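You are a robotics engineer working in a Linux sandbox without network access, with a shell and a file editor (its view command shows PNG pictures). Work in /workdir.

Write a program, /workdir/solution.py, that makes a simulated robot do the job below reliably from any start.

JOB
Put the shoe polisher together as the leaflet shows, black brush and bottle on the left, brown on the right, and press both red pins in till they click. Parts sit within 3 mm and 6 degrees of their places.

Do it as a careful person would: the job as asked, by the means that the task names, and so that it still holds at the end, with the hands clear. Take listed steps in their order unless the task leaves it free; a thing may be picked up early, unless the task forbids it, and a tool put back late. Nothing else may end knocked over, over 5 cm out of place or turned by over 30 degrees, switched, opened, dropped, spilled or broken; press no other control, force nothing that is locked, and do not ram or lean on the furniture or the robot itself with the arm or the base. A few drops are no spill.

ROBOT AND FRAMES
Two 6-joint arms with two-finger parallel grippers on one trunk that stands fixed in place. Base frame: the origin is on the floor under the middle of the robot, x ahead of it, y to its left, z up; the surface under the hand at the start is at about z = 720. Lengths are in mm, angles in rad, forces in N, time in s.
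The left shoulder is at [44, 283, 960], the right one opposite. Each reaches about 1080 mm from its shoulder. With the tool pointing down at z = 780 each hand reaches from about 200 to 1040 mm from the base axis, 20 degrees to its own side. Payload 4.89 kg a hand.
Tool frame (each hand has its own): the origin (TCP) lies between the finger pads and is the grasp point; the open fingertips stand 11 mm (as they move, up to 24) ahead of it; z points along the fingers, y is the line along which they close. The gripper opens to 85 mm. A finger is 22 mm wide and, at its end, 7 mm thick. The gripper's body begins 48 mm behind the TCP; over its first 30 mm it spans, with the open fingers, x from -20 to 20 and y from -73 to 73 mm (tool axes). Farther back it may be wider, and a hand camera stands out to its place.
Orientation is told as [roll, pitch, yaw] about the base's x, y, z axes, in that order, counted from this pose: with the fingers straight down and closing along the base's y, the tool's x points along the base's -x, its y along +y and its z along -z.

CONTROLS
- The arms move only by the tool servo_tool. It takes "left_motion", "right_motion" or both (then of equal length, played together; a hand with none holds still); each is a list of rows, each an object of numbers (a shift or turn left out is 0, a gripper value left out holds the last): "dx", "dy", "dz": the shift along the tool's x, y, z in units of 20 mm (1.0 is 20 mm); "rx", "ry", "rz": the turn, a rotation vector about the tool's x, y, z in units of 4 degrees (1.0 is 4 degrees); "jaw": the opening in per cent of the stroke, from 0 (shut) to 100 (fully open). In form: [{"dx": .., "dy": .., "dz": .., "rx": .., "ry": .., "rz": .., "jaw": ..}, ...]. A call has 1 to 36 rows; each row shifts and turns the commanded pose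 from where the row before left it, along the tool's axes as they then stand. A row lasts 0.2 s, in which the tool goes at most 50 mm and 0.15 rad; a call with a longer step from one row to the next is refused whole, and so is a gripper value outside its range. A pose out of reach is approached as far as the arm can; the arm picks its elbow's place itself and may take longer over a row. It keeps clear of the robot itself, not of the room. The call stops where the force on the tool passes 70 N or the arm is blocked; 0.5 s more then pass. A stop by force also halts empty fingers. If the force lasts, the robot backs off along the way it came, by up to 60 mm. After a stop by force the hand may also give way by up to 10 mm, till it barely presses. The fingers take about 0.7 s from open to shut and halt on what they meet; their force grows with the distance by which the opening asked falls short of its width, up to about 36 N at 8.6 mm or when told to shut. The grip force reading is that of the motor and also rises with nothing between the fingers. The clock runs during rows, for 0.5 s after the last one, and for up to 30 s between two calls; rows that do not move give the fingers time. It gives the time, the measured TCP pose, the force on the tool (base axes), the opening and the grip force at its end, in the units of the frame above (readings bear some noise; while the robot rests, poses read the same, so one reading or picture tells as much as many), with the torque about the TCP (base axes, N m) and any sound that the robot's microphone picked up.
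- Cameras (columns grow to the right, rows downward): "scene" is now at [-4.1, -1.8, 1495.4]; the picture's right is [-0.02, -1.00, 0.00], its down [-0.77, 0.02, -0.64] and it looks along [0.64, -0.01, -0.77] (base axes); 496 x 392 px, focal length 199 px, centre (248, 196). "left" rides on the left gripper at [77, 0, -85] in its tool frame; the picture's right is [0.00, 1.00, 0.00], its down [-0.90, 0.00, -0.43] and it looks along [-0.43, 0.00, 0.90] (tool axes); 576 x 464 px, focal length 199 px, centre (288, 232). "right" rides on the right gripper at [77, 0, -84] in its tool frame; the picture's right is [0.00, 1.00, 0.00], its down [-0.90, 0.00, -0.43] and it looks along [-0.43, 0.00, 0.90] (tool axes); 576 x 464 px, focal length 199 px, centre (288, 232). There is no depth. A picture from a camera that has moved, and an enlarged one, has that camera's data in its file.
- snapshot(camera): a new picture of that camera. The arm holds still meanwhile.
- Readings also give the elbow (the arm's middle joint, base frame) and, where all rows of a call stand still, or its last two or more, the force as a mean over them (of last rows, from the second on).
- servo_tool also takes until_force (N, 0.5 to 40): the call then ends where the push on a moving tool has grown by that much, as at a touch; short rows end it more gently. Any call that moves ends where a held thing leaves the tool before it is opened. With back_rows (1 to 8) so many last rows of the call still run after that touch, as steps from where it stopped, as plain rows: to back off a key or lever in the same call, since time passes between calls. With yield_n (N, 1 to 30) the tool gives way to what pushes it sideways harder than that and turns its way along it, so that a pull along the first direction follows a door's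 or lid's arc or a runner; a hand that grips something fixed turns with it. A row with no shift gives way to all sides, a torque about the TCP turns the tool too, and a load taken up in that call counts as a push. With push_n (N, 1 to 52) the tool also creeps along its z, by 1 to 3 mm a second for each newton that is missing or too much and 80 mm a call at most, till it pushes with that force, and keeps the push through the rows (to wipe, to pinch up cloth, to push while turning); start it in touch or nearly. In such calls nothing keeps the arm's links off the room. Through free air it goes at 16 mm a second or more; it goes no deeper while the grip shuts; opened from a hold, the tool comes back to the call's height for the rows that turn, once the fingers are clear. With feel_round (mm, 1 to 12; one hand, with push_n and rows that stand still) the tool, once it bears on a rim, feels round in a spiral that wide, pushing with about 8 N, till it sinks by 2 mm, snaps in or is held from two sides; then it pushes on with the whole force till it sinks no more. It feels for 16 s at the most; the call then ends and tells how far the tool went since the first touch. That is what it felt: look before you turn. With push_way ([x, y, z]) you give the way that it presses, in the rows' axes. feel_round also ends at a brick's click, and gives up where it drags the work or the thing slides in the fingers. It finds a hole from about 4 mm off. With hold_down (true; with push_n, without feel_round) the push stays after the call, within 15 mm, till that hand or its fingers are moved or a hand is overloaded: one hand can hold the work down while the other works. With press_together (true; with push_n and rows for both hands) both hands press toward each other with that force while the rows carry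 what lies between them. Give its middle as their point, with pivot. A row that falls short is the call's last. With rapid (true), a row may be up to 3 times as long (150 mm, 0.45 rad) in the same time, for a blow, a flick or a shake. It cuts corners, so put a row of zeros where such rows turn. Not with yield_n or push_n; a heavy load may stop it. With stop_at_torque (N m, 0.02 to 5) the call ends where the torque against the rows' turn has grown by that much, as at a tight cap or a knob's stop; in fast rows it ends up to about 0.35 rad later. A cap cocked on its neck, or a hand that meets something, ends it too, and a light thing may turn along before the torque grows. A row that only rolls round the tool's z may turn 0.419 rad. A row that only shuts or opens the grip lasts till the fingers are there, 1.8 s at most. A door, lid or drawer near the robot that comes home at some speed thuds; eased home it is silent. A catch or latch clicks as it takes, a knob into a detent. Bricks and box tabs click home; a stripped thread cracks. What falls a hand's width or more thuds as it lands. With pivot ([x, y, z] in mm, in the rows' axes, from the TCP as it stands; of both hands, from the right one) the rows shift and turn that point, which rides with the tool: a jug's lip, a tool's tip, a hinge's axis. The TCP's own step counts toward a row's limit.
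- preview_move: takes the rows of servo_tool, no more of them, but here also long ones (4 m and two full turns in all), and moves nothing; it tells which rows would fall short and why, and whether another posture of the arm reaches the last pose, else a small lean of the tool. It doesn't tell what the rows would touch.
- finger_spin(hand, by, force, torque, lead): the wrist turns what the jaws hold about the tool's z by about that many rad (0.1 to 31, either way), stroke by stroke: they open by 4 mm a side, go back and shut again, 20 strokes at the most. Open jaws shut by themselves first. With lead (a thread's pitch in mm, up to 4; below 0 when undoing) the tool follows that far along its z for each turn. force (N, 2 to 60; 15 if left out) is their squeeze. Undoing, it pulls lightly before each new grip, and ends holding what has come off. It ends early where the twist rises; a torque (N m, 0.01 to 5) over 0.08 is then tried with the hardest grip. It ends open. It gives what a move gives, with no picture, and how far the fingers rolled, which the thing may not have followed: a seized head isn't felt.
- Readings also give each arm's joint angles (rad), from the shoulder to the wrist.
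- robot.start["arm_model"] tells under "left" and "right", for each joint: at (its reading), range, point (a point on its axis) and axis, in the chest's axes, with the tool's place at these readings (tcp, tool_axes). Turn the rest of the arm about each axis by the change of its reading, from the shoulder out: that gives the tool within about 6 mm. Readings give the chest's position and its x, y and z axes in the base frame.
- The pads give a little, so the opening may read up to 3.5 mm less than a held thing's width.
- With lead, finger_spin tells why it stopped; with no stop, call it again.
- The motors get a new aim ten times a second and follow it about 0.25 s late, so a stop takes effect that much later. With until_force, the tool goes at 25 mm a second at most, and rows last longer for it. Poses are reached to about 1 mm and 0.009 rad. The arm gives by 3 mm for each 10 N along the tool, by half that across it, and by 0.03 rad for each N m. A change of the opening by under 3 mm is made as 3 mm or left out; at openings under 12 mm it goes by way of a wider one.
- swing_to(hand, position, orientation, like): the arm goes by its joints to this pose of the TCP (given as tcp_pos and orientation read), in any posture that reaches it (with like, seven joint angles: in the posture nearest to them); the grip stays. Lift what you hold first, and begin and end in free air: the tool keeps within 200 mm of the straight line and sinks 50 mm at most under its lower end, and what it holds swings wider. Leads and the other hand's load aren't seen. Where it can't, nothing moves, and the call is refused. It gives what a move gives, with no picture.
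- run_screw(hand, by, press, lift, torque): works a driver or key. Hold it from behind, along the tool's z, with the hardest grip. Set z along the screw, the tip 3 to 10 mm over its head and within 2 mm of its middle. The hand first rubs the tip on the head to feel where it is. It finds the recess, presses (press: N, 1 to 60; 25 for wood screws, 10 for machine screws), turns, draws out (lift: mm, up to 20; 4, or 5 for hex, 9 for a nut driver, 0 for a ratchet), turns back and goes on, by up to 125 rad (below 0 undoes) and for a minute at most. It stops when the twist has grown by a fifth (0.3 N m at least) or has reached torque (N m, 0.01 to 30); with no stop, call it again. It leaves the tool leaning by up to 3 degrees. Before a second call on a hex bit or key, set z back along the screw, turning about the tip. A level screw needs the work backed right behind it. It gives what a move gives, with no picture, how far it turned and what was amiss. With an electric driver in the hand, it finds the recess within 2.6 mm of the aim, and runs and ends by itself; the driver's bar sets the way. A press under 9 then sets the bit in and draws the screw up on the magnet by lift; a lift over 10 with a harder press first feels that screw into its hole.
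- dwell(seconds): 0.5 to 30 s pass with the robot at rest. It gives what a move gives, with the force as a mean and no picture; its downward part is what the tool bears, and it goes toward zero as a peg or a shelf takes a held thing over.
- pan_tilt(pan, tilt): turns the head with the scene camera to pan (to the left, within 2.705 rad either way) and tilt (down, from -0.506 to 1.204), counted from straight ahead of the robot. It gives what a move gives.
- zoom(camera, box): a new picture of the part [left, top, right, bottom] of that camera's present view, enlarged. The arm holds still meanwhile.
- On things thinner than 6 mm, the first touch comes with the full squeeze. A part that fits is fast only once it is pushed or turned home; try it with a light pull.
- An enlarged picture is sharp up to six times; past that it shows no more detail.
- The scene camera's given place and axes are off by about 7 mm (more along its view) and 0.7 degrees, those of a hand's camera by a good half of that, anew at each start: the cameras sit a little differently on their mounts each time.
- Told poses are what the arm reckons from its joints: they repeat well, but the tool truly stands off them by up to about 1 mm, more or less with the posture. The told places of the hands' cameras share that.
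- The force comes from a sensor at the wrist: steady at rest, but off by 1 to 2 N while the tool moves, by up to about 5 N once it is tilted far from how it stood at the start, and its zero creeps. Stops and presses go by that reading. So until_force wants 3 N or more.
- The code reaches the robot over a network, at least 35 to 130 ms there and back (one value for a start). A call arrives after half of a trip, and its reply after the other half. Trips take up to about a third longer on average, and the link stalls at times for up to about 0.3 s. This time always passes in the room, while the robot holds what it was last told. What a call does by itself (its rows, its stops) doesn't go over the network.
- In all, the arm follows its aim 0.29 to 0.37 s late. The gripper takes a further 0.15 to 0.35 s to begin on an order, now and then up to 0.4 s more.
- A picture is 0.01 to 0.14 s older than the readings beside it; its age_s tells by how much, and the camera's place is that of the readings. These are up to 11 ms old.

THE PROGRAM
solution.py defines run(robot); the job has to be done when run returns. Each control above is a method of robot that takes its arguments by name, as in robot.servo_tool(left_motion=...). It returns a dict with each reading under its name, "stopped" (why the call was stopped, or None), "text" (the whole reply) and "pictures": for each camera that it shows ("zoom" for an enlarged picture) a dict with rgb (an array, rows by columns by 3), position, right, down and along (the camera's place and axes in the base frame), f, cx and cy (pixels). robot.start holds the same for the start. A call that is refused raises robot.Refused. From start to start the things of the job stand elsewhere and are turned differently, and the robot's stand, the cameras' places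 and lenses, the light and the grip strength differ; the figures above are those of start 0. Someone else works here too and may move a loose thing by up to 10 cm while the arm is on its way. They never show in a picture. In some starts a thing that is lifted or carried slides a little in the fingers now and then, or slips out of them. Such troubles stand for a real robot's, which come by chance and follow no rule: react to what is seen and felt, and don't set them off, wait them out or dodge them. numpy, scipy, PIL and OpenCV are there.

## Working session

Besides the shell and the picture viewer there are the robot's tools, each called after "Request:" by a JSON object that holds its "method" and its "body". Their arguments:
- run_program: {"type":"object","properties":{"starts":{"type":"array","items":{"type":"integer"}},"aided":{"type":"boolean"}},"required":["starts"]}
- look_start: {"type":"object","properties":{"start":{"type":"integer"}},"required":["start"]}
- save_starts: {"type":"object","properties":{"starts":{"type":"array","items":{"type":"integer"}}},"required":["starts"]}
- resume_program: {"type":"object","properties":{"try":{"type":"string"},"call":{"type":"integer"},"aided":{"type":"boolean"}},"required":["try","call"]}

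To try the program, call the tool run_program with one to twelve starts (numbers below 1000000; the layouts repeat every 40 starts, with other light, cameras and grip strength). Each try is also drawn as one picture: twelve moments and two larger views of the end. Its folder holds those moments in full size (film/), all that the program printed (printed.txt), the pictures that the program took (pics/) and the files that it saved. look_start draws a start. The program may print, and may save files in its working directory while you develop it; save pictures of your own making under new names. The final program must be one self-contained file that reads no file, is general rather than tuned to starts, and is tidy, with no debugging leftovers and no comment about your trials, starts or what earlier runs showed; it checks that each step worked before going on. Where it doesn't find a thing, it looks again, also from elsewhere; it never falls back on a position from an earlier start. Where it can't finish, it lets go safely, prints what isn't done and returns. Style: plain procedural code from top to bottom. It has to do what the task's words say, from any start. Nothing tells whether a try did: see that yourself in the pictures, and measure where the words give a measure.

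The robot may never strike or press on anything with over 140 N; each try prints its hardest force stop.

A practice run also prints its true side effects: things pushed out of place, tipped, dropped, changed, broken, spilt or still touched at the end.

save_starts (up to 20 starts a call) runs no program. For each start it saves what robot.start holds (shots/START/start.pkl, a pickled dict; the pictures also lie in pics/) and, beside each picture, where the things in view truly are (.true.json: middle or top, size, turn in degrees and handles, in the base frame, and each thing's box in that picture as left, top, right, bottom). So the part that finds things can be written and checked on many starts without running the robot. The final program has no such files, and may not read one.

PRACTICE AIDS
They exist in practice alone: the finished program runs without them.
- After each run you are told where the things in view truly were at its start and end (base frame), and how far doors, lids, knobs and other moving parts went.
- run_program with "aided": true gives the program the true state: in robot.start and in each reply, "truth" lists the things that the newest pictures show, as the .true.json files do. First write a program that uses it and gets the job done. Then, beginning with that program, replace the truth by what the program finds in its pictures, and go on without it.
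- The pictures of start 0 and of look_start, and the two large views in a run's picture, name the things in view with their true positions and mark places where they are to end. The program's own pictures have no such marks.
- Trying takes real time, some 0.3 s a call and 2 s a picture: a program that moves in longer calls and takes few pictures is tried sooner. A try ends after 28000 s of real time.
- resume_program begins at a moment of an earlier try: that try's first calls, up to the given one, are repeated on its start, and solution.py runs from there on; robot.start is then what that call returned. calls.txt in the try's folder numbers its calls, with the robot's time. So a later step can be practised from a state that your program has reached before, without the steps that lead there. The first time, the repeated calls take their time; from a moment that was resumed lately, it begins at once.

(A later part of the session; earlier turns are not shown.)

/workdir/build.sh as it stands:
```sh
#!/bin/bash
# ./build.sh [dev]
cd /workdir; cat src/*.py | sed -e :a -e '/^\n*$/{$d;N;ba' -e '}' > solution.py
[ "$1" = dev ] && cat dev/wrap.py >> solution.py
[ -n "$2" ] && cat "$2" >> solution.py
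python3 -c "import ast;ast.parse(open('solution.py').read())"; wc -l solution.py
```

```bash
cd /workdir && sed -n 1,330p src/60_job.py
```

```text
# ---------------------------------------------------------------- handling one part

def goal_at(pose, way, depth, push=10.0, **facts):
    """A place for a part: it goes there along `way`, the last `depth` mm of it inside or onto its seat."""
    return {'pose': pose, 'way': way, 'depth': depth, 'travel': depth + 16, 'push': push, 'final': pose, **facts}


def misplacement(thing, goal, pose):
    """How far a part falls short of a pose and how far aside it is, at its foot unless it is a ring, and its turn."""
    hull = thing['form']['hull']
    foot = hull[hull[:, 2] < hull[:, 2].min() + 0.5].mean(0) * (thing['form']['kind'] != 'ring')
    miss = apply(pose, foot) - apply(thing['pose'], foot)
    short = miss @ goal['way']
    angle = degrees_between(thing['pose'][:3, 2], pose[:3, 2])
    if thing['name'] == 'guard':
        angle = np.degrees(np.linalg.norm(log(thing['pose'][:3, :3].T @ pose[:3, :3])))
    return short, np.linalg.norm(miss - short * goal['way']), angle


def stands_home(thing, goal):
    """Whether a pin, a bottle or a guard is seen upright and all the way down in its hole."""
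    short, aside, angle = misplacement(thing, goal, goal['final'])
    return short < 3.2 and aside < 4.5 and angle < 8


def side_view(hand, thing, pose, opening):
    """Goes to a place beside and behind a tool pose and looks at a thing from there."""
    around = obstacles()
    places = [shifted(backed(pose, back), pose[:3, 1] * aside + Z * rise)
              for back, rise in ((45, 0), (25, 45), (70, -15)) for aside in (65, -65, 40, -40)]
    for place in sorted(places, key=lambda place: -room(hand, [place], round(gap(hand)), around, 20))[:2]:
        if posture(hand, place) and travel(hand, place, opening):
            return [close_look(hand, thing)]
    return peek(hand, thing, [])


def approach(thing, job):
    """Goes over a thing and measures it from close by. Returns the plan as it then is, or None."""
    hand = job['hand']
    use(hand)
    views = side_view(hand, thing, backed(job['pick'], STAND_OFF), job['opening'])
    for _ in range(3):
        above = backed(job['pick'], STAND_OFF)
        if not travel(hand, above, job['opening']):
            thing['tried'].append((hand, job['pick']))
            return None
        views = views[-1:] + [close_look(hand, thing)]
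        if not confirm(thing, views, max(FAIR - 0.08 * state['misses'], 0.3)):
            state['misses'] += 1
            forget(thing)
            return None
        job = plan(thing, job['goal'], hands=[hand], like=above)
        if not job:
            return None
        if close(above, backed(job['pick'], STAND_OFF), 25, 0.3):
            return job
    return None


def take(thing, job):
    """Grips a thing and lifts it; notes in the plan how it sits in the hand, and tells whether it does."""
    hand, pick, grip = job['hand'], job['pick'], job['grip']
    thing['tried'].append((hand, pick))
    move(hand, backed(pick, 35), opening=job['opening'], rest=3 * (abs(gap(hand) - job['opening']) > 3))
    stopped = move(hand, backed(pick, 8), step=6, until_force=6) or move(hand, pick, step=2.5, until_force=6)
    if np.linalg.norm(tool(hand)[:3, 3] - pick[:3, 3]) < 3 or not stopped:
        set_jaw(hand, 0)
        if abs(gap(hand) - grip['width'] + 0.5) < 3.2 + 2 * (grip['entry'] is not grip['pose']):
            shift = (inv(tool(hand)) @ job['from'] - inv(grip['entry']))[:3, 3]
            job['held'] = shifted(inv(grip['pose']), shift * (1, 0, 1))
            snagged = move(hand, shifted(state['aim'][hand], 30 * job['lift']), step=5, until_force=20)
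            if not snagged and holding(job):
                thing['tried'].pop()
                state['misses'] = 0
                return True
            if gap(hand) > 2:
                move(hand, pick, step=4, until_force=6)
        if gap(hand) > 2:
            set_jaw(hand, max(job['opening'], round(gap(hand)) + 6))
    move(hand, backed(state['aim'][hand], STAND_OFF))
    return False


def holding(job):
    return abs(gap(job['hand']) - job['grip']['width'] + 0.5) < 3.2


def anchor(view):
    """Takes out of a view the little by which the polisher in it stands off its place; tells whether that is all."""
    place, base = polisher_pose(), state['base'][view['camera']]
    seen, support, _ = fit(SHAPES['polisher'], place, [view], (1, 1, 0.7, 0, 0, 0), known()[1:],
                           reaches=(2.5, 1.5, 1, 0.7))
    view['told'] = base @ place @ inv(seen) @ inv(base) @ view['told']
    return support > 0.55


def polisher_stands():
    """Whether the head's camera sees the polisher where it was."""
    return close(polisher_seen(look('scene', apply(polisher_pose(), 20 * Z), 200)), polisher_pose(), 3, 0.025)


def measure_held(thing, job):
    """Finds, with the cameras of both hands, how the part now sits in the fingers, in which it may have slid."""
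    hand, form = job['hand'], thing['form']
    now = tool(hand)
    start = thing['pose'] = now @ job['held']
    views = peek(other_hand(hand), thing, [apply(now, state['seat'][hand][:3, 3])], now[:3, 1])
    views.append(close_look(hand, thing))
    job['adrift'] = not any([anchor(view) for view in views])
    others, pads = known(thing), inv(job['held']) @ frame(Z * (fingertip(job['grip']['width']) - 6))
    firm, slack = (0.7, 1.2, 0.7, 2, 3, 2), (2.5, 1.2, 2.5, 2.5, 6, 2.5)
    pose, mark = settle(form, start, views, others, slack if len(views) > 1 else firm, 0, pads)
    if len(views) > 1:
        sag = now[:3, 1] * now[2, 1] - Z
        starts = [(shifted(start, length * sag), 0) for length in (4, 8)] + [(start, 9)]
        starts += [(start @ pads @ frame(axes=turn(Y, angle)) @ inv(pads), 5) for angle in (-36, -24, -12, 12, 24, 36)]
        rivals = [settle(form, slid, views, others, slack, span, pads) for slid, span in starts]
        rivals.append(settle(form, start, views, others, slack, 0, pads, wide=True))
        pose, mark = best_fit([(pose, mark)] + rivals, min(form['lead'], 0.1))
    if mark > 0.4:
        thing['pose'], job['held'] = pose, inv(now) @ pose


def tool_for(thing, job):
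    """The tool pose that sets the held part at its goal."""
    place = job['to']
    if thing['name'] != 'guard':
        rest = place[:3, :3].T @ job['put'][:3, :3] @ job['held'][:3, :3]
        place = place @ frame(axes=exp(Z * np.arctan2(rest[1, 0] - rest[0, 1], rest[0, 0] + rest[1, 1])))
    return place @ inv(job['held'])


def can_put(thing, job):
    """Plans the put anew if the part has slid in the fingers; tells whether it can still go home."""
    hand, goal, form = job['hand'], job['goal'], thing['form']
    if close(job['put'], tool_for(thing, job), 4, 0.1):
        return True
    options = stances(twins(form, goal['pose']), inv(job['held']), job['put'])
    put = plan_put(hand, form, goal, job['grip'], options, obstacles(thing))
    job.update(put or {})
    ready = shifted(tool_for(thing, job), -goal['way'] * goal['travel'])
    return bool(put) or room(hand, [ready], job['grip']['width'], obstacles(thing)) > 0


def push_home(hand, home, goal):
    """Pushes along the goal's way, easing any side load; returns how far short of home the tool stopped."""
    way = goal['way']
    for firmness in (1, 1, 1.5, 2):
        start = state['aim'][hand]
        lengths = [(home[:3, 3] - start[:3, 3]) @ way]
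        while lengths[-1] > -3:
            lengths.append(lengths[-1] - (2 if abs(lengths[-1] - goal['depth']) < 7 or lengths[-1] < 7 else 5))
        play(hand, [shifted(start, way * (lengths[0] - length)) for length in lengths[1:]],
             until_force=firmness * goal['push'])
        short = (home[:3, 3] - tool(hand)[:3, 3]) @ way
        if not 1.5 < short < goal['depth'] - 6 or gap(hand) < 2:
            break
        force = vec(*state['reply'][hand + '_contact_force'])
        move(hand, shifted(state['aim'][hand], 0.25 * (force - way * (way @ force))))
    return short


def line_up(thing, job):
    """Carries the held part to just before its goal, till it is seen to be in line; tells whether it can go in."""
    hand, goal = job['hand'], job['goal']
    for again in range(5):
        if not holding(job) or not can_put(thing, job):
            return False
        home = tool_for(thing, job)
        ready = shifted(home, -goal['way'] * goal['travel'])
        use(hand)
        if job.get('adrift') and not polisher_stands():
            return False
        if again and close(ready, tool(hand), 4, 0.08):
            return not move(hand, ready, shifted(home, -goal['way'] * (goal['depth'] + 8)), rest=2) and holding(job)
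        travel(hand, ready, load=(thing, job['held']))
        if holding(job) and goal['depth']:
            measure_held(thing, job)
    return False


def bring_home(thing, job):
    """Carries the held part to its goal and pushes it in; tells whether it went in."""
    hand, goal, form = job['hand'], job['goal'], thing['form']
    way, rim = goal['way'], goal['depth'] - 6
    state['heard'] = ''
    for attempt in range(4):
        if not line_up(thing, job):
            return False
        home = tool_for(thing, job)
        job['short'] = push_home(hand, home, goal)
        if goal['depth'] and job['short'] > rim and holding(job):
            here = state['aim'][hand]
            play(hand, [here] * 2, push_n=goal['push'], feel_round=2.5 if form['kind'] == 'pin' else 4 + attempt,
                 push_way=[float(v) for v in way @ here[:3, :3]])
            job['short'] = push_home(hand, home, goal)
        if form['kind'] == 'pin' and goal['depth'] and job['short'] < rim:
            move(hand, shifted(state['aim'][hand], way * (job['short'] + 2)), step=2)
        thing['pose'] = tool(hand) @ job['held']
        if not holding(job):
            return False
        threaded = form['kind'] == 'ring' and job['short'] < rim - 4 and misplacement(thing, goal, goal['pose'])[1] < 9
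        if not goal['depth'] or threaded:
            return True
        if form['kind'] != 'ring' and job['short'] < rim:
            measure_held(thing, job)
            use(hand)
            short, aside, angle = misplacement(thing, goal, goal['pose'])
            if short < rim + 1 and aside < 4 and angle < 15:
                return True
        move(hand, shifted(state['aim'][hand], -way * (goal['travel'] - job['short'])), step=8)
    return False


def let_go(hand, opening):
    if gap(hand) > 2:
        set_jaw(hand, max(opening, round(gap(hand)) + 4))
    move(hand, backed(state['aim'][hand], 20), step=7)
    move(hand, backed(state['aim'][hand], STAND_OFF - 20), rest=2)


def lay_down(thing, job):
    """Puts a part that won't go in back where it was taken."""
    hand = job['hand']
    use(hand)
    back = tool_for(thing, dict(job, to=job['from'], put=job['pick']))
    if room(hand, [shifted(back, 40 * job['lift']), back], job['grip']['width'], obstacles(thing)) < -1:
        back = job['pick']
    travel(hand, shifted(back, 40 * job['lift']), load=(thing, job['held']))
    if gap(hand) > 2:
        move(hand, back, step=3, until_force=5)
    thing['pose'] = tool(hand) @ job['held']
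    thing['tried'].append((hand, job['pick']))
    let_go(hand, job['opening'])


def transfer(thing, job):
    """Takes a thing to the goal of a plan. Returns the plan if it was left there, or else None."""
    job = approach(thing, job)
    if not job:
        return None
    if take(thing, job):
        hand = job['hand']
        state['carried'] = thing, job
        job['kept'] = bring_home(thing, job)
        state['carried'] = None
        if job['kept'] or gap(hand) < 2:
            thing['pose'] = tool(hand) @ job['held']
            let_go(hand, job['release'])
            use(hand)
            short, aside, _ = misplacement(thing, job['goal'], job['goal']['pose'])
            if job['kept'] or aside < 10 and short < job['goal']['travel']:
                return job
            print(f"The {thing['name']} slipped out of the fingers.")
            forget(thing)
            return None
        lay_down(thing, job)
    if thing['name'] != 'guard':
        thing['pose'] = thing['pose'] @ frame(axes=turn(Z, 11))  # the next grips meet other spots of a round part
    look_again(thing)
    return None


def seen_at_rest(hand, thing):
    """Measures a part that a hand has just left; tells whether it is there."""
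    views = [close_look(hand, thing)]
    views += peek(hand, thing, eyes_of(views))
    return confirm(thing, views, 0.35) or confirm(thing, views + peek(hand, thing, eyes_of(views)), 0.35)


def fingertips_at(hand, thing, point, contact, choices, opening):
    """Of the given tool axes the pose with the most room that has a spot of the fingertips on a point."""
    around = obstacles(thing)
    poses = [frame(point - axes @ (contact(axes) + Z * fingertip(opening)), axes) for axes in choices]
    return max(poses, key=lambda pose: room(hand, [pose, backed(pose, 45)], opening, around, 3))


def push_ring(hand, thing, goal, force):
    """Pushes a ring along the shaft with the fingers astride it; tells whether it then is home."""
    way, side = goal['way'], goal['side']
    face = goal['pose'][:3, 3] - way * thing['form']['thickness'] / 2 - 3 * Z
    choices = [polisher_pose()[:3, :3] @ turn(X, -12 * side) @ turn(Z, -yaw * side) @ DOWN for yaw in (90, -90)]
    opening = min(thing['form']['radius'] + 3, 22)
    home = fingertips_at(hand, thing, face, lambda axes: 11 * X * np.sign(way @ axes[:, 0]), choices, opening)
    start = shifted(home, -way * (max(misplacement(thing, goal, goal['pose'])[0], 0) + 10))
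    if not travel(hand, shifted(start, 55 * Z), opening=opening) or move(hand, start, step=5, until_force=6):
        move(hand, shifted(start, 55 * Z))
        return False
    move(hand, shifted(home, 4 * way), step=2.5, until_force=force)
    short = (home[:3, 3] - tool(hand)[:3, 3]) @ way
    thing['pose'] = shifted(goal['pose'], -way * short)
    move(hand, shifted(state['aim'][hand], -6 * way), shifted(state['aim'][hand], 55 * Z - 6 * way), step=15)
    return abs(short) < 2.5


def press_pin(hand, thing, goal, force):
    """Presses a pin that stands in its hole down with the shut fingers; tells whether it has clicked."""
    choices = [polisher_pose()[:3, :3] @ turn(Z, goal['side'] * yaw) @ DOWN for yaw in (-90, 90, 0, -45, 45)]
    top = apply(goal['final'], 8 * Z)
    pose = fingertips_at(hand, thing, top, lambda axes: -4 * goal['side'] * axes[1, 0] * X, choices, 0)
    if travel(hand, backed(pose, 45), opening=0):
        move(hand, backed(pose, 18))
        move(hand, backed(pose, -14), step=1.5, until_force=force)
        thing['pose'] = shifted(goal['final'], Z * max(tool(hand)[2, 3] - pose[2, 3], 0))
        move(hand, backed(pose, 45), opening=40, rest=2)
    return 'snap' in state['heard'] or 'click' in state['heard']


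def secure(thing, job):
    """Checks a part that was left at its goal, helps a ring or a pin home, and tells whether it is home.

    A pin that stands high rests on the flange's rim: the flange is pushed back, and the pin has to be set anew.
    """
    hand, goal, kind = job['hand'], job['goal'], thing['form']['kind']
    if kind == 'pin':
        felt = job['kept'] and press_pin(hand, thing, goal, 35)
    else:
        felt = job['kept'] and kind == 'ring' and job['short'] < 1.5
    for force in (10, 20, 30):
        left_at = thing['pose']
        seen = seen_at_rest(hand, thing)
        short, aside, _ = misplacement(thing, goal, goal['final'])
        if kind == 'ring' and (job['kept'] or seen and aside < 4):
            if not seen or aside > 4:
                thing['pose'], short = left_at, 0.0
            if felt and short < 2.2 or push_ring(hand, thing, goal, force):
                return True
        elif not seen:
            if not felt:
                forget(thing)
```

```bash
cd /workdir && sed -n 331,660p src/60_job.py
```

```text
            return felt
        elif kind == 'pin' and aside < 4 and short > 9.5:
            flange = next(other for other in state['things'] if other['fitted'] == goal['number'] - 2)
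            push_ring(hand, flange, goal['flange'], force)
            return False
        elif kind == 'pin' and aside < 4 and short > 3:
            felt = press_pin(hand, thing, goal, 32 + force / 4)
        else:
            return stands_home(thing, goal) or felt and aside < 4
    return False


# ---------------------------------------------------------------- making room

def lanes():
    """The space in which parts are brought to the polisher."""
    return solids([block((0, 0, 60), (75, 300, 60))], polisher_pose())


def free_places(thing, ways):
    """Poses in which a thing could lie on the mat, clear of everything and of where picks failed, the best first."""
    form = thing['form']
    group = join(known(thing) + state['cradles'] + [lanes()] + ways)
    pins = [pin['pose'][:2, 3] for pin in without(loose('pin'), thing)]
    found = []
    for x in range(-155, 160, 15):
        for y in range(-420, 421, 30):
            for yaw in range(0, {'bottle': 1, 'ring': 180}.get(form['kind'], 360), 45):
                pose = frame((x, y, 0), turn(Z, yaw)) @ form['rests'][0]
                placed = apply(pose, form['hull'])
                if over(MAT, placed[placed[:, 2] < 4] * 1.02).all():
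                    space = clearance(group, form['cloud'], pose, 45)
                    crowding = sum(max(200 - np.linalg.norm(pin - (x, y)), 0) / 10 for pin in pins)
                    cost = apart(thing['pose'], pose) / 40 + abs(x + 110) / 15 + crowding - space
                    if space > 6 and all(apart(pick, pose) > 90 for _, pick in thing['tried']):
                        found.append((cost, yaw, pose))
    return sorted(found, key=lambda entry: entry[0])


def own_step(thing, steps):
    return min((step for step in steps if step['name'] == thing['name']),
               key=lambda step: np.linalg.norm(step['pose'][:3, 3] - thing['pose'][:3, 3]))


def plan_later(thing, goal, steps, whole=True):
    """The plan for a thing, or only for its pick, as it will be once the steps before its own are done."""
    now, before = state['things'], [step for step in steps if step['number'] < goal['number']]
    gone = [min(loose(step['name']), default=None, key=lambda other: apart(other['pose'], step['pose']))
            for step in before]
    state['things'] = without(now, thing.get('was'), *gone, *loose('guard'))
    state['things'] += [{'name': step['name'], 'form': SHAPES[step['name']], 'pose': step['final'],
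                         'fitted': step['number']} for step in before]
    job = plan(thing, goal if whole else None)
    state['things'] = now
    return job


def set_aside(thing, goal, steps, keep_clear=None):
    """A plan to lay a thing on a free part of the mat, in a way from which it can be taken to its goal later.

    It is kept clear of the hand's way in the plan keep_clear.
    """
    if not plan(thing, None):
        return None
    tested, best = [], (np.inf, None)
    ways = [solids(gripper_shape(keep_clear['opening']), backed(keep_clear[end], length))
            for end in ('pick', 'put') for length in (0, 30, STAND_OFF)] if keep_clear else []
    for _, yaw, pose in free_places(thing, ways):
        if len(tested) > 40 or any(was == yaw and np.linalg.norm(pose - other) < 110 for was, other in tested):
            continue
        tested.append((yaw, pose))
        later = plan_later(dict(thing, pose=pose, was=thing), goal, steps)
        job = later and plan(thing, goal_at(shifted(pose, 4 * Z * (thing['name'] == 'pin')), -Z, 0, 5))
        if job and job['cost'] + later['cost'] < best[0]:
            best = job['cost'] + later['cost'], job
        if best[0] < 3 + 0.15 * len(tested):
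            break
    return best[1]


def shoves(thing):
    """Shifts along the table that give a thing more room, the best first."""
    form, pose, around = thing['form'], shifted(thing['pose'], 2.5 * Z), obstacles(thing)
    crowd = join(known(thing) + state['cradles'] + [lanes()])
    snug, middle = load_room(form, [pose], around), MAT['pose'][:2, 3]
    bounds = np.maximum(abs(pose[:2, 3] - middle) + 1, MAT['half'][:2] - 20)
    found = []
    for angle, length in product(range(0, 360, 15), (15, 25, 40, 60)):
        path = [shifted(pose, turn(Z, angle) @ X * part) for part in np.linspace(5, length, 6)]
        if (abs(path[-1][:2, 3] - middle) < bounds).all() and load_room(form, path, around) > min(snug, 1.5) - 1:
            points = apply(path[-1], form['few skin'][:, :3])
            found.append((np.minimum(distance(crowd, points), 40).mean(), turn(Z, angle) @ X, length))
    return sorted(found, key=lambda entry: -entry[0]) if snug > -2.5 and not cradle(form, thing['pose']) else []


def shove(thing):
    """Pushes a thing that can't be gripped along the table with the shut fingers; tells whether it tried."""
    spot, hand = thing['pose'][:3, 3], nearer_hand(thing['pose'][:3, 3])
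    body, around = solids(thing['form']['blocks'], thing['pose']), obstacles(thing)
    for (_, way, length), sign in product(shoves(thing), (1, -1)):
        axes = np.c_[sign * way, sign * np.cross(way, Z), -Z]
        start = frame((*spot[:2], ground(spot) + 3 + fingertip(0)), axes)
        while clearance(body, hand_cloud(0), start, 5) < 4:
            start = shifted(start, -2 * way)
        poses = [shifted(start, height * Z) for height in (60, 30, 12)]
        poses += [shifted(start, part * way) for part in np.linspace(0, length + 5, 6)]
        if room(hand, poses, 0, around) > 1.5:
            use(hand)
            if travel(hand, poses[0], opening=0) and not move(hand, start, step=4, until_force=5):
                move(hand, poses[-1], step=3, until_force=8)
                move(hand, shifted(state['aim'][hand], -3 * way))
            thing['pose'] = shifted(thing['pose'], way * max(way @ (tool(hand) - start)[:3, 3] - 2, 0))
            move(hand, shifted(state['aim'][hand], 60 * Z))
            look_again(thing)
            return True
    return False


def loosen(things, goal, by_force):
    """With no plan for any of the things, measures anew what lies round them and their goal, or shoves one of these."""
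    spots = [goal['pose']] + [thing['pose'] for thing in things]
    near = [other for other in loose(*PARTS) if min(apart(other['pose'], spot) for spot in spots) < 130]
    near.sort(key=lambda other: min(apart(other['pose'], spot) for spot in spots))
    if not by_force or not any(shove(other) for other in blocked(things[0], goal) + near):
        for other in near:
            look_again(other)


def second_opinion(name):
    """Searches the table for the real parts, in case those that can't be taken are only look-alikes."""
    things = loose(name)
    for thing in things:
        thing['name'] = 'look-alike'
    search(1)
    for thing in things:
        if missing(name):
            thing['name'] = name
        else:
            forget(thing)


def awkward(guard, steps):
    """Whether a guard lies against another part, or will be hard to take once the other parts are on."""
    parts = [solids(other['form']['blocks'], other['pose']) for other in without(loose(*PARTS), guard)]
    if parts and clearance(join(parts), guard['form']['cloud'], guard['pose'], 4) < 3:
        return True
    later = plan_later(guard, own_step(guard, steps), steps, whole=False)
    return not later or later['cost'] > 3.5


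def make_room(thing, goal, steps, cost):
    """A loose thing without which the plan for a part would cost clearly less, and a plan to set it aside."""
    near = blocked(thing, goal)
    near += sorted((other for other in without(loose(*PARTS), thing, *near) if other['form']['kind'] != 'ring' and
                    min(apart(other['pose'], thing['pose']), apart(other['pose'], goal['pose'])) < 220),
                   key=lambda other: apart(other['pose'], thing['pose']))
    for group in [[other] for other in near] + [near] * (len(near) > 1):
        freed = plan(thing, goal, group)
        if not freed or freed['cost'] > cost - 1:
            continue
        for other in group[::-1]:
            fewer = len(group) > 1 and plan(thing, goal, without(group, other))
            if fewer and fewer['cost'] < min(freed['cost'] + 1, cost - 1):
                group, freed = without(group, other), fewer
        for other in group:
            aside = set_aside(other, own_step(other, steps), steps, freed)
            if aside:
                return other, aside
    return None


def next_move(things, steps):
    """The thing to take next and its plan: one of `things` for its side of the next pair, or one that is in the way."""
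    pair, hard = [step for step in steps if step['pair'] == steps[0]['pair']], []
    for thing in sorted(things, key=lambda thing: apart(thing['pose'], own_step(thing, pair)['pose'])):
        job = plan(thing, own_step(thing, pair))
        if job and job['cost'] < 3.2:
            return thing, job
        hard.append((job['cost'] if job else np.inf, thing, job))
    hard.sort(key=lambda entry: entry[0])
    for cost, thing, job in hard:
        goal = own_step(thing, pair)
        clearing = make_room(thing, goal, steps, cost)
        if clearing or cost < 6:
            return clearing or (thing, job)
        aside = not blocked(thing, goal) and set_aside(thing, goal, steps)
        if aside:
            return thing, aside
    return hard[0][1:]


# ---------------------------------------------------------------- the job

def leaflet_steps():
    """The goals of the parts in the leaflet's order, for the polisher as it now stands."""
    steps, reach = [], COLLAR
    for left, right in (('flange', 'flange'), ('black brush', 'brown brush'), ('spacer', 'spacer'), ('buff', 'buff'),
                        ('flange', 'flange')):
        thickness = SHAPES[left]['thickness']
        for name, side in ((left, 1), (right, -1)):
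            pose = frame((0, side * (reach + thickness / 2), SHAFT_HEIGHT), ALONG_Y)
            steps.append(goal_at(pose, -side * Y, SHAFT_END - reach, name=name, side=side))
        reach += thickness
    for side, flange in zip((1, -1), steps[-2:]):
        hole, off_flange = PIN_HOLE * (1, side, 1), turn(X, -3 * side)
        steps.append(goal_at(frame(hole, off_flange) @ frame(18 * Z), -off_flange @ Z, 10, 6, name='pin', side=side,
                             final=frame(hole + 8 * Z), flange=flange))
    for name, side in (('black bottle', 1), ('brown bottle', -1)):
        steps.append(goal_at(frame(WELL * (1, side, 1) + 19 * Z), -Z, 18, name=name, side=side))
    for side in (1, -1):
        tongue = SOCKET * (1, side, 1) - 17 * Z
        steps.append(goal_at(frame(tongue + GUARD_MIDDLE), -Z, 17, name='guard', side=side,
                             final=frame(tongue, turn(Y, -1.5)) @ frame(GUARD_MIDDLE)))
    place = polisher_pose()
    for number, step in enumerate(steps, 1):
        step.update(number=number, pair=(number + 1) // 2, pose=place @ step['pose'], final=place @ step['final'],
                    way=place[:3, :3] @ step['way'])
    return steps


def still_to_do():
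    """The steps whose part isn't home; a bottle or a guard that has left its place counts as loose again."""
    steps = leaflet_steps()
    for thing in state['things']:
        if thing['fitted'] and thing['form']['kind'] in ('bottle', 'guard'):
            thing['fitted'] *= stands_home(thing, steps[thing['fitted'] - 1])
    return [step for step in steps if not any(thing['fitted'] == step['number'] for thing in state['things'])]


def carry_out(thing, job):
    """Does a planned move and notes what came of it; tells whether the thing was left at the plan's goal."""
    job = transfer(thing, job)
    if job and 'number' in job['goal']:
        thing['fitted'] = job['goal']['number']
        if not secure(thing, job):
            thing['fitted'] = 0
        else:
            thing['pose'] = job['goal']['final']
    elif job and not seen_at_rest(job['hand'], thing):
        forget(thing)
    thing['mark'] = 0.0
    return bool(job)


def clear_a_guard(steps, wanted):
    """Sets aside one guard for which `wanted` holds and that hasn't been moved yet; tells whether it tried."""
    for guard in loose('guard'):
        if 'cleared' not in guard and wanted(guard):
            guard['cleared'], spot = True, guard['pose'][:3, 3] * (1, 1, 0)
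            job = set_aside(guard, own_step(guard, steps), steps)
            if job:
                carry_out(guard, job)
                if any(missing(name) for name in PARTS) and not missing('guard'):
                    state['lost at'] = spot
                    search(0)
                return True
    return False


def assemble():
    """Works through the steps in their order, with a limited number of efforts for each."""
    count = len(leaflet_steps())
    efforts, searches, stuck = np.zeros(count + 1), 0, 0
    while True:
        keep_watch()
        todo = still_to_do()
        if not todo or efforts[todo[0]['number']] >= 24:
            return
        efforts[todo[0]['number']] += 1
        things = loose(todo[0]['name'])
        if not any(missing(name) for name in PARTS):
            searches = 0
        elif searches < 4 or not things and searches < 8:
            searches += 1
            if searches < 3 or not clear_a_guard(todo, lambda guard: guard['pose'][2, 2] < 0.95):
                search(searches % 4 - 1)
            continue
        if not things:
            return
        if len(todo) == count and clear_a_guard(todo, lambda guard: awkward(guard, todo)):
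            continue
        thing, job = next_move(things, todo)
        if not job:
            loosen(things, todo[0], stuck > 0)
        stuck = 0 if job and carry_out(thing, job) else stuck + 1
        if stuck % 4 == 2:
            measure_polisher()
        elif stuck % 4 == 3:
            second_opinion(todo[0]['name'])
        elif stuck % 4 == 0 and stuck and job and any(thing is other for other in loose(*PARTS)):
            shove(thing)


def begin(robot):
    """Starts with the job's frame on the table under the hands, till the polisher is found."""
    start = robot.start
    cameras = HANDS + ('scene',)
    state.clear()
    state.update(robot=robot, reply=start, heard='', misses=0, carried=None, things=[], cradles=[],
                 base={camera: frame((700, 0, 729)) for camera in cameras},
                 mount={camera: np.eye(4) for camera in cameras}, mat={camera: [] for camera in cameras},
                 lens={camera: optics(camera, start['pictures'][camera]) for camera in cameras})
    state['aim'] = {hand: tool(hand) for hand in HANDS}
    state['seat'] = {hand: inv(tool(hand)) @ viewpoint(state['lens'][hand]) for hand in HANDS}


def run(robot):
    begin(robot)
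    try:
        if find_polisher() and survey():
            assemble()
        else:
            print('The polisher was not found.')
    except robot.Refused as refusal:
        print('The robot refused a call:', refusal)
        if state['carried']:
            lay_down(*state['carried'])
    for hand in HANDS:
        park(hand)
    for step in still_to_do():
        print(f"Not done: the {step['name']} on the {'left' if step['side'] > 0 else 'right'} is not fitted.")
```

```bash
cd /workdir && cat src/10_base.py src/15_shapes.py
```

```text
"""Assembles the shoe polisher in the leaflet's order.

Both hand cameras are calibrated on the polisher. Every part is found by fitting
its shape to pictures, gripped in a way that is checked against a model of the
table, measured again in the fingers, fitted by feel and checked in its place.
Lengths are in mm, angles in rad unless a name says degrees.
"""
from functools import lru_cache
from itertools import product

import cv2
import numpy as np
from scipy.spatial import ConvexHull
from scipy.spatial.distance import cdist
from scipy.spatial.transform import Rotation

HANDS = ('left', 'right')
SIDE = {'left': 1, 'right': -1}
X, Y, Z = np.eye(3)
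DOWN = np.diag([-1.0, 1.0, -1.0])

state = {}


# ---------------------------------------------------------------- geometry

def vec(*values):
    return np.array(values, float)


def unit(v):
    return v / np.maximum(np.linalg.norm(v, axis=-1, keepdims=True), 1e-9)


def turn(axis, degrees):
    return Rotation.from_rotvec(np.radians(degrees) * np.asarray(axis, float)).as_matrix()


def exp(rotvec):
    return Rotation.from_rotvec(rotvec).as_matrix()


def log(matrix):
    return Rotation.from_matrix(matrix).as_rotvec()


def swing(a, b):
    """The shortest rotation that takes direction a to direction b."""
    axis = np.cross(a, b)
    if np.linalg.norm(axis) < 1e-6:
        return np.eye(3) if a @ b > 0 else turn(unit(np.cross(a, vec(0.3, 0.5, 0.8))), 180)
    return exp(unit(axis) * np.arctan2(np.linalg.norm(axis), a @ b))


def frame(position=(0, 0, 0), axes=np.eye(3)):
    pose = np.eye(4)
    pose[:3, :3], pose[:3, 3] = axes, position
    return pose


def inv(pose):
    return frame(-pose[:3, :3].T @ pose[:3, 3], pose[:3, :3].T)


def apply(pose, points):
    return np.asarray(points, float) @ pose[:3, :3].T + pose[:3, 3]


def shifted(pose, shift):
    return frame(pose[:3, 3] + shift, pose[:3, :3])


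def levelled(pose):
    """A pose laid level at the height zero."""
    return frame((*pose[:2, 3], 0), swing(X, unit(pose[:3, 0] * (1, 1, 0))))


def close(first, second, length, angle):
    """Whether two poses differ by less than a length and an angle."""
    change = inv(first) @ second
    return np.linalg.norm(change[:3, 3]) < length and np.linalg.norm(log(change[:3, :3])) < angle


def apart(first, second):
    """The distance of two poses as seen from above."""
    return np.linalg.norm(first[:2, 3] - second[:2, 3])


def without(things, *left_out):
    return [thing for thing in things if not any(thing is other for other in left_out)]


def degrees_between(a, b):
    return np.degrees(np.arccos(np.clip(unit(a) @ unit(b), -1, 1)))


# ---------------------------------------------------------------- shapes

# Ranges of log(red / green), log(blue / green) and log(brightness) in a picture that is balanced on the mat.
COLOURS = {
    'green': ((-3, -0.2), (-1, -0.03), (-4, 2)),
    'red': ((0.75, 4), (-0.6, 0.3), (-2, 2)),
    'yellow': ((-0.05, 0.45), (-4, -0.55), (-1.2, 2)),
    'black': ((-0.3, 0.2), (-0.3, 0.2), (-5, -0.75)),
    'grey': ((-0.12, 0.12), (-0.15, 0.09), (-2.5, 0.1)),
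    'brown': ((0.32, 0.8), (-0.9, -0.15), (-3, 0.1)),
    'white': ((-0.11, 0.12), (-0.27, 0.03), (-0.5, 2)),
    'wood': ((0.01, 0.24), (-0.42, -0.1), (-1.3, 2)),
    'blue': ((-2, -0.2), (0.27, 2), (-3, 2)),
    'metal': ((-0.12, 0.11), (-0.18, 0.1), (-0.6, 2)),
}
MAT_COLOUR = vec(95, 115, 135)
# Marks for how well a shape fits the pictures.
FAIR, SURE = 0.5, 0.68
SLAB_ANGLES = np.radians(np.arange(0, 180, 15))
SLABS = np.vstack([np.c_[np.cos(SLAB_ANGLES), np.sin(SLAB_ANGLES), 0 * SLAB_ANGLES], Z])
SPOKES = np.array([turn(Z, angle) @ X + sign * Z for angle in range(15, 360, 30) for sign in (1, -1)])
ALONG_Y = turn(X, -90)


def block(centre, half, colour='black', radius=0.0, axes=np.eye(3)):
    """A box rounded about its z. One without height is only a line drawn on a face."""
    return {'pose': frame(centre, axes), 'half': vec(*half), 'radius': radius, 'colour': list(COLOURS).index(colour)}


def rod(low, high, radius, colour='black', base=np.eye(4)):
    return block(apply(base, Z * (low + high) / 2), (radius, radius, abs(high - low) / 2), colour, radius, base[:3, :3])


def outline(piece, spacing):
    """Points round a block's waist with their outward normals and the length that each stands for."""
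    radius, core = piece['radius'], piece['half'][:2] - piece['radius']
    rows = []
    for quarter in range(4):
        normal = turn(Z, 90 * quarter)[:2, 0]
        ahead = vec(-normal[1], normal[0])
        length = 2 * abs(core @ ahead)
        count = int(np.ceil(length / spacing - 0.3)) + (length > 1)
        rows += [[*(normal * (abs(core @ normal) + radius) + ahead * length * ((k + 0.5) / count - 0.5)),
                  *normal, length / count] for k in range(count)]
        count = int(np.ceil(1.57 * radius / spacing)) + 2 * (radius > 0)
        for k in range(count):
            spoke = turn(Z, 90 * (quarter + (k + 0.5) / count))[:2, 0]
            rows.append([*(core * (normal + ahead) + radius * spoke), *spoke, 1.57 * radius / count])
    rows = np.array(rows)
    return np.c_[rows[:, :2], 0 * rows[:, 0]], np.c_[rows[:, 2:4], 0 * rows[:, 0]], rows[:, 4]


def levels(half, spacing):
    count = int(np.ceil(2 * half / spacing))
    return (np.arange(count) + 0.5) * 2 * half / max(count, 1) - half


def block_edges(piece, spacing):
    """Rows of point, tangent and the normals of the two faces that meet there."""
    height = piece['half'][2]
    points, normals, _ = outline(piece, spacing if height else spacing / 2)
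    up = np.tile(Z, (len(points), 1))
    tangents = np.cross(up, normals)
    if height == 0:
        return np.stack([points, tangents, up, up], 1)
    rows = [np.stack([points + sign * height * up, tangents, normals, sign * up], 1) for sign in (1, -1)]
    radius, core = piece['radius'], piece['half'] - piece['radius']
    sweep = 10 if radius else 90
    for angle in np.arange(sweep / 2, 360, sweep):
        spoke, before, after = (turn(Z, angle + part * sweep)[:, 0] for part in (0, -0.5, 0.5))
        rows += [[[core * np.sign(spoke) + radius * spoke + Z * z, Z, before, after]] for z in levels(height, spacing)]
    return np.vstack(rows)


def block_skin(piece, spacing):
    """Surface points, their normals and the area that each stands for."""
    (points, normals, lengths), half = outline(piece, spacing), piece['half']
    heights = levels(half[2], spacing)
    rows = [np.c_[points + Z * z, normals, lengths * 2 * half[2] / len(heights)] for z in heights]
    face = np.array([[x, y, 0] for x in levels(half[0], spacing) for y in levels(half[1], spacing)])
    area = 4 * half[0] * half[1] / len(face)
    face = face[np.linalg.norm(np.maximum(abs(face[:, :2]) - half[:2] + piece['radius'], 0), axis=1) <= piece['radius']]
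    rows += [np.c_[face + sign * half[2] * Z, np.tile([0, 0, sign, area], (len(face), 1))] for sign in (1, -1)]
    return np.vstack(rows)


def solids(blocks, pose=np.eye(4)):
    """Each block as the space between 13 pairs of planes."""
    blocks = [piece for piece in blocks if piece['half'][2] > 0]
    places = np.array([pose @ piece['pose'] for piece in blocks])
    half = np.array([piece['half'] for piece in blocks])
    radius = np.array([[piece['radius']] for piece in blocks])
    axes = places[:, :3, :3].transpose(0, 2, 1)
    corners = (half - radius * (1, 1, 0))[:, None] * np.sign(SPOKES) + radius[:, None] * SPOKES * (1, 1, 0)
    return {'centre': places[:, :3, 3], 'normals': SLABS @ axes, 'support': (half - radius) @ abs(SLABS).T + radius,
            'corners': corners @ axes + places[:, None, :3, 3], 'size': np.linalg.norm(half, axis=1)}


def join(groups):
    return {key: np.concatenate([group[key] for group in groups]) for key in groups[0]}


def slab_distance(across):
    side, end = across[..., :-1].max(-1), across[..., -1]
    return np.where((side > 0) & (end > 0), np.hypot(side, end), np.maximum(side, end))


def distances(group, points):
    """How far each point is from each solid; below zero inside."""
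    offsets = np.einsum('nkj,nj->nk', group['normals'], group['centre'])
    across = (points @ group['normals'].reshape(-1, 3).T).reshape(len(points), *offsets.shape) - offsets
    return slab_distance(abs(across) - group['support'])


def distance(group, points):
    return distances(group, points).min(1)


def cloud(points):
    """Points in small bunches, for a quick test against solids."""
    bunches = [points]
    while len(bunches[0]) > 40:
        bunches = [half for bunch in bunches
                   for half in np.array_split(bunch[np.argsort(bunch[:, np.ptp(bunch, axis=0).argmax()])], 2)]
    bunches = np.array([np.resize(bunch, bunches[0].shape) for bunch in bunches])
    middles = (bunches.max(1) + bunches.min(1)) / 2
    return {'bunches': bunches, 'middles': middles, 'radii': np.linalg.norm(bunches - middles[:, None], axis=2).max(1)}


def clearance(group, points, pose, within):
    """The least distance of a cloud at a pose from the solids, but no more than `within`."""
    middles = apply(pose, points['middles'])
    near = (cdist(middles, group['centre']) - points['radii'][:, None]).min(0) < group['size'] + within
    group = {key: values[near] for key, values in group.items()}
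    bunch, solid = np.nonzero(distances(group, middles) - points['radii'][:, None] < within)
    offsets = apply(pose, points['bunches'][bunch]) - group['centre'][solid, None]
    across = abs(offsets @ group['normals'][solid].transpose(0, 2, 1)) - group['support'][solid, None]
    return float(slab_distance(across).min(initial=within))


def hidden(group, points, eye):
    """Which points lie behind a solid as seen from the eye."""
    rays, centres = points - eye, group['centre'] - eye
    closest = np.clip(rays @ centres.T / (rays ** 2).sum(1)[:, None], 0, 1)[..., None] * rays[:, None]
    ray, solid = np.nonzero(np.linalg.norm(closest - centres, axis=2) < group['size'])
    normals = group['normals'][solid]
    pace = np.einsum('nkj,nj->nk', normals, rays[ray])
    pace = np.where(abs(pace) < 1e-6, 1e-6, pace)
    middle, half = np.einsum('nkj,nj->nk', normals, centres[solid]) / pace, (group['support'][solid] - 0.4) / abs(pace)
    enter, leave = (middle - half).max(1), (middle + half).min(1)
    return np.bincount(ray, (leave > enter) & (enter < 1) & (enter > 0), len(points)) > 0


def shape(blocks, spacing, rests=(np.eye(3),), bevel=0.0, **facts):
    """What looking and planning need to know of a thing made of blocks; rests are the ways it can lie.

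    It is told by the colours of its first `telltale` blocks, may stand turned by `sway` degrees either way,
    and counts as found from the mark `least` on. A fit from a good guess has a `lead` over the others.
    """
    edges, skin = [], []
    for piece in blocks:
        others = [other for other in blocks if other is not piece and other['half'][2] > 0]
        axes, flat = piece['pose'][:3, :3], piece['half'][2] == 0
        rows = block_edges(piece, spacing) @ axes.T
        rows[:, 0] += piece['pose'][:3, 3]
        edges.append(rows[distance(solids(others), rows[:, 0]) > 1.1] if others and not flat else rows)
        if not flat:
            rows = block_skin(piece, spacing)
            rows = np.c_[apply(piece['pose'], rows[:, :3]), rows[:, 3:6] @ axes.T, rows[:, 6],
                         np.full(len(rows), piece['colour'])]
            skin.append(rows[distance(solids(others), rows[:, :3]) > 0.1] if others else rows)
    edges, skin = np.vstack(edges), np.vstack(skin)
    hull = np.vstack([edges[:, 0], skin[:, :3]])
    edges[:, 0] -= bevel * (edges[:, 2] + edges[:, 3]) * ((edges[:, 2] * edges[:, 3]).sum(1) < 0.5)[:, None]
    rng = np.random.default_rng(0)
    return {'telltale': 1, 'sway': 180, 'least': FAIR, 'lead': 0.04, **facts,
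            'blocks': blocks, 'edges': edges, 'skin': skin,
            'hull': hull[ConvexHull(hull).vertices], 'cloud': cloud(hull),
            'few edges': rng.permutation(edges)[:250].astype(np.float32),
            'few skin': rng.permutation(skin)[:170].astype(np.float32),
            'rests': [frame(-Z * (hull @ axes[2]).min(), axes) for axes in rests],
            'size': np.linalg.norm(hull, axis=1).max()}


# The polisher's own frame, as it stands at first, is the job's: origin on the mat under its middle, y along the shaft.
SHAFT_HEIGHT, COLLAR, SHAFT_END = 66.0, 74.0, 179.5
PIN_HOLE, WELL, SOCKET = vec(0, 166.5, 71.8), vec(0, 29, 96.1), vec(62, 116, 30)
GUARD_MIDDLE = vec(-24, 0, 61)
MAT = block((-10, 0, -4.5), (180, 450, 4.5))
PLATE = block((0, 0, 6), (80, 175, 6), 'grey', 18)
TABLE = block((0, 0, -59), (1500, 1500, 50))


def ring_shape(radius, thickness, colour, spacing, foot, hub=0):
    half, faces = thickness / 2, [frame(axes=turn(X, angle)) for angle in (0, 180)]
    blocks = [rod(-half, half, radius, colour)] + [rod(-half - 0.2, half + 0.2, hub, 'wood')] * (hub > 0)
    blocks += [rod(half, half, circle, base=face) for face in faces for circle in (6.3, hub) if circle]
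    return shape(blocks, spacing, (ALONG_Y, np.eye(3)), 0.25, kind='ring', radius=radius, thickness=thickness,
                 foot=foot, lead=0.25 if hub else 0.04)


def cradle(form, pose):
    """The wooden frame round the foot of a ring that stands on its rim, as a list of solids."""
    if form['kind'] != 'ring' or abs(pose[2, 2]) > 0.5 or pose[2, 3] > form['radius'] + 5:
        return []
    ahead = unit(np.cross(pose[:3, 2], Z))
    return [solids([block((*pose[:2, 3], form['foot'][2]), form['foot'], axes=np.c_[ahead, np.cross(Z, ahead), Z])])]


def bottle_shape(colour):
    low, high = -23.5, 7.2
    body = [rod(-37, low, 17, colour), rod(low, high, 17, 'white'), rod(high, 16, 17, colour)]
    cap, label_edges = rod(16, 37.5, 10, colour), [rod(low, low, 17), rod(high, high, 17)]
    return shape([*body, cap, *label_edges], 7, (np.eye(3), ALONG_Y), 0.25, kind='bottle', telltale=2)


def guard_shape():
    bends = np.array([[0, 0, 18], [0, 0, 86], [-7.5, 0, 99], [-22, 0, 106], [-52.3, 0, 106]]) - GUARD_MIDDLE
    plates = [block((a + b) / 2, (1.8, 43.8, np.linalg.norm(b - a) / 2), 'green', axes=swing(Z, unit(b - a)))
              for a, b in zip(bends, bends[1:])]
    return shape(plates + [block(vec(0, 0, 9) - GUARD_MIDDLE, (4, 30, 9), 'green'),
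                           block(vec(-38.3, 0, 114.6) - GUARD_MIDDLE, (7, 18, 7), 'green')], 10,
                 (turn(Y, -65), np.eye(3), turn(Y, 90), turn(X, 90), turn(X, -90)), kind='guard')


def polisher_shape():
    blocks = [block((0, 0, 54), (55, 60, 42), 'green', 15), PLATE]
    for side in (1, -1):
        shaft = frame(Z * SHAFT_HEIGHT, turn(X, -90 * side))
        blocks += [rod(60, 63, 20, 'metal', shaft), rod(63, COLLAR, 13, 'metal', shaft),
                   rod(COLLAR, SHAFT_END - 3, 6, 'metal', shaft), rod(SHAFT_END, SHAFT_END, 3.3, base=shaft),
                   block(SOCKET * (1, side, 0) + Z * 21, (10.8, 36.8, 9), 'metal'),
                   block(SOCKET * (1, side, 1), (4.5, 30.5, 0)), rod(0, 0, 2.4, base=frame(PIN_HOLE * (1, side, 1))),
                   rod(0, 0, 17.5, base=frame(WELL * (1, side, 1))), rod(0, 0, 23, base=frame(WELL * (1, side, 1)))]
    return shape(blocks, 11, kind='polisher', sway=40, least=0.42)


def gripper_shape(opening):
    """The hand in its tool frame, as blocks."""
    tip, inner = fingertip(opening), opening / 2
    blocks = [block((0, 0, -75), (20, 42, 27)), rod(-250, -102, 39), block((82, 0, -101), (18, 15, 17)),
              block((45, 0, -108), (20, 15, 8)), block((-42, 0, -103), (13, 20, 19))]
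    for side in (1, -1):
        blocks += [block((0, side * (inner + 3.5), tip - 18.75), (11, 3.5, 18.75)),
                   block((0, side * (inner + 10.2), tip - 22), (11, 3.3, 16)),
                   block((0, side * (inner + 17), tip - 48), (15, 14, 10)),
                   block((0, side * (inner / 4 + 53), -62 - inner / 2), (12, 12, 12)),
                   block((0, side * (inner / 2 + 36), tip / 2 - 74), (19.5, 15 + inner / 8, tip / 2 + 16))]
    return blocks


def fingertip(opening):
    """How far the fingertips stand ahead of the TCP."""
    return np.sqrt(57.15 ** 2 - (opening / 2 - 5.2) ** 2) - 32.3


SHAPES = {
    'polisher': polisher_shape(),
    'flange': ring_shape(19, 8, 'metal', 5, (23, 11, 5)),
    'black brush': ring_shape(44.5, 30, 'black', 8, (35, 22, 5), 22),
    'brown brush': ring_shape(44.5, 30, 'brown', 8, (35, 22, 5), 22),
    'spacer': ring_shape(13, 16, 'yellow', 5, (17, 15, 3)),
    'buff': ring_shape(43, 22, 'white', 8, (34, 18, 4)),
    'pin': shape([rod(-8, 8, 7, 'red'), rod(-27.5, -8, 1.75, 'metal')], 3, (ALONG_Y, turn(X, 180)), 0.25, kind='pin'),
    'black bottle': bottle_shape('black'),
    'brown bottle': bottle_shape('brown'),
    'guard': guard_shape(),
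    'post': shape([rod(-11, 11, 7.5, 'wood'), rod(11, 11, 2.4)], 4, kind='fixture'),
    'stand': shape([block((0, 0, 0), (10.5, 36.5, 8), 'wood'), block((0, 0, 8), (4.7, 30.7, 0))], 7, kind='fixture'),
    'bowl': shape([rod(0, 25, 64, 'blue'), rod(-25, 0, 52, 'blue')], 14, kind='fixture', least=0.3),
    'nail brush': shape([block((0, 0, 12), (18, 50, 8), 'red', 5), block((0, 0, -8), (15, 46, 12))], 10,
                        kind='fixture'),
    'leaflet': shape([block((0, 0, 0), (152, 210, 1.5), 'white')], 24, (turn(Y, -60),), kind='fixture', sway=20),
}
```

```bash
cd /workdir && cat dev/sub.py && cat dev/resume.py && cat v/bump.py && cat dev/wrap.py | head -80 && nproc
```

```text
def sub(p,*pairs):
    s=open(p).read()
    for a,b in pairs:
        assert s.count(a)==1,(p,s.count(a),a); s=s.replace(a,b)
    open(p,'w').write(s)
def swap(p,start,end,new):
    s=open(p).read(); a=s.index(start); b=s.index(end,a) if end else len(s)
    open(p,'w').write(s[:a]+new+s[b:])
def rep(name,a,b): sub(f'/workdir/src/{name}.py',(a,b))
def func(name,fn,new):
    import re
    p=f'/workdir/src/{name}.py'; s=open(p).read(); a=s.index(f'def {fn}(')
    m=re.search(r'\n\n\n',s[a:]); b=a+m.start()+1 if m else len(s)
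    open(p,'w').write(s[:a]+new+s[b:])
"""resume.py RUN PLAN [extra.py]: builds solution.py so that it goes on from that plan of that run; prints the call number."""
import sys, pickle, glob, base64, zlib, subprocess
d=glob.glob(f'/workdir/runs/{sys.argv[1]}*/')[0]
L=pickle.load(open(d+'log.pkl','rb'))
s=L['pics'][int(sys.argv[2][1:])]['state'] if sys.argv[2][0]=='p' else L['plans'][int(sys.argv[2])]
blob=base64.b64encode(zlib.compress(pickle.dumps(s))).decode()
open('/workdir/v/resume_part.py','w').write(f'''
import base64, zlib
def resumed(robot):
    s = pickle.loads(zlib.decompress(base64.b64decode("{blob}")))
    state.clear(); state['misses'] = 0; state.update(s); state.update(robot=robot, reply=robot.start, heard='')
    state['things'] = [dict({{'mark': 0.0}}, **t, form=SHAPES[t['name']]) for t in s['things']]
    DEV['calls'] = s['calls']
    if s['M'] is not None: DEV['M'] = s['M']
    go()
def go():
    assemble(); print('left:', [s['name'] for s in still_to_do()])
MAIN = resumed
'''+(open(sys.argv[3]).read() if len(sys.argv)>3 else ''))
subprocess.run(['/workdir/build.sh','dev','/workdir/v/resume_part.py']); print(d,'call',s['calls'])


def bump(hand, length):
    use_later = dict(state['aim'])
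    side = SIDE[hand]
    start = polisher_pose() @ frame((-75, side * 42, 70), turn(Z, 90 * side) @ DOWN)
    travel(hand, shifted(start, 70 * Z), opening=0); move(hand, start)
    move(hand, shifted(start, polisher_pose()[:3, 0] * (9 + length)), step=4, until_force=40)
    move(hand, start, shifted(start, 90 * Z)); park(hand)
    note('NOTE bumped', hand)


@wrap('keep_watch')
def _(f):
    DEV['n'] = DEV.get('n', 0) + 1
    if DEV['n'] in (2, 12, 16): measure_polisher()
    if DEV['n'] == 4: bump('left', 25)
    if DEV['n'] == 13: bump('right', 12)
    f()


@wrap('line_up')
def _(f, thing, job):
    if thing['name'] == 'spacer' and not DEV.get('bumped'):
        DEV['bumped'] = True
        bump(other_hand(job['hand']), 20)
    return f(thing, job)


# ======================= development wrapper (never part of the final program)
import pickle, sys, traceback, time as _time
LOG, TRACE = [], []
np.set_printoptions(suppress=True, precision=1, linewidth=200)
NAME = {'metal flange': 'flange', 'black brush wheel': 'black brush', 'brown brush wheel': 'brown brush', 'yellow spacer': 'spacer',
        'felt buff': 'buff', 'black cream bottle': 'black bottle', 'brown cream bottle': 'brown bottle',
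        'green splash guard': 'guard', 'red locking pin': 'pin'}
DEV = {'truth': None, 'calls': 0}


def lean_of(pose):
    return degrees_between(pose[:3, 2], -Z)


def note(*a):
    TRACE.append(f"[{DEV['calls']:4d} {state['reply']['time_s']:6.1f}] " + ' '.join(str(x) for x in a))


def snapshot_state():
    return {'base': {k: v.copy() for k, v in state['base'].items()}, 'mount': {k: v.copy() for k, v in state['mount'].items()},
            'seat': state.get('seat'), 'mat': dict(state['mat']), 'calls': DEV['calls'], 'M': DEV.get('M'),
            'lens': {k: {n: v[n] for n in ('camera', 'told', 'f', 'centre', 'limit')} for k, v in state['lens'].items()}, 'aim': dict(state.get('aim', {})), 'cradles': list(state['cradles']),
            'reply': {k: v for k, v in state['reply'].items() if k not in ('pictures', 'truth')},
            'misses': state['misses'], 'things': [{k: (list(v) if k == 'tried' else v) for k, v in t.items() if k != 'form'} for t in state['things']]}


class Spy:
    def __init__(self, robot):
        self._r = robot; self.start = robot.start; self.Refused = robot.Refused

    def __getattr__(self, name):
        f = getattr(self._r, name)
        def call(**kw):
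            DEV['calls'] += 1
            r = f(**kw)
            if r.get('truth') and r.get('pictures'): DEV['truth'] = r['truth']
            if name == 'zoom': DEV['pic'] = next(iter(r['pictures'].values()))
            return r
        return call


def truth_near(thing, pose=None):
    pose = thing['pose'] if pose is None else pose
    T = [t for t in DEV['truth'] or [] if NAME.get(t['name']) == thing['name']]
    if not T: return ''
    p = pose[:3, 3] if thing['name'] != 'pin' else apply(pose, -10 * Z)
    M = state['base']['left'][:3, 3].copy(); M[2] = 729
    if 'M' not in DEV:
        F = np.array([t['centre'] for t in DEV.get('first', []) if 'spacer' in t['name']])
        DEV['M'] = vec(F[:, 0].mean() + 15, F[:, 1].mean(), 729) if len(F) == 2 else M
    M = DEV['M']
    t = min(T, key=lambda t: np.linalg.norm(vec(*t['centre']) - M - p))
    return f"(truth-est {vec(*t['centre']) - M - p} tilt {t.get('tilt')})"


def wrap(name):
    def deco(g):
        f = globals()[name]
        globals()[name] = lambda *a, **k: g(f, *a, **k)
    return deco


def caller():
    return '<'.join([fr.name for fr in traceback.extract_stack() if fr.name not in ('_', '<lambda>', 'caller', 'run', 'call', '<module>', '<listcomp>', '<genexpr>', 'move', 'play')][::-1][:3])


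@wrap('look')
def _(f, camera, *a, **k):
    view = f(camera, *a, **k)
    pic = dict(DEV['pic']); pic['rgb'] = cv2.imencode('.png', np.asarray(pic['rgb'], np.uint8))[1]
    with open('pics.bin', 'ab') as file: pic['at'] = file.tell(); pic['n'] = file.write(pic.pop('rgb').tobytes())
    LOG.append({**pic, 'tag': caller(), 'hand': camera, 'truth': DEV['truth'], 'state': snapshot_state(), 'screens': view['screens'], 'scale': view['f'] / pic['f']})
    view['index'] = len(LOG) - 1
    if camera == 'scene' and len([t for t in DEV['truth'] or [] if 'spacer' in t['name']]) == 2: DEV.setdefault('first', DEV['truth'])
    note('look', len(LOG) - 1, camera, LOG[-1]['tag'])
    return view


2
```

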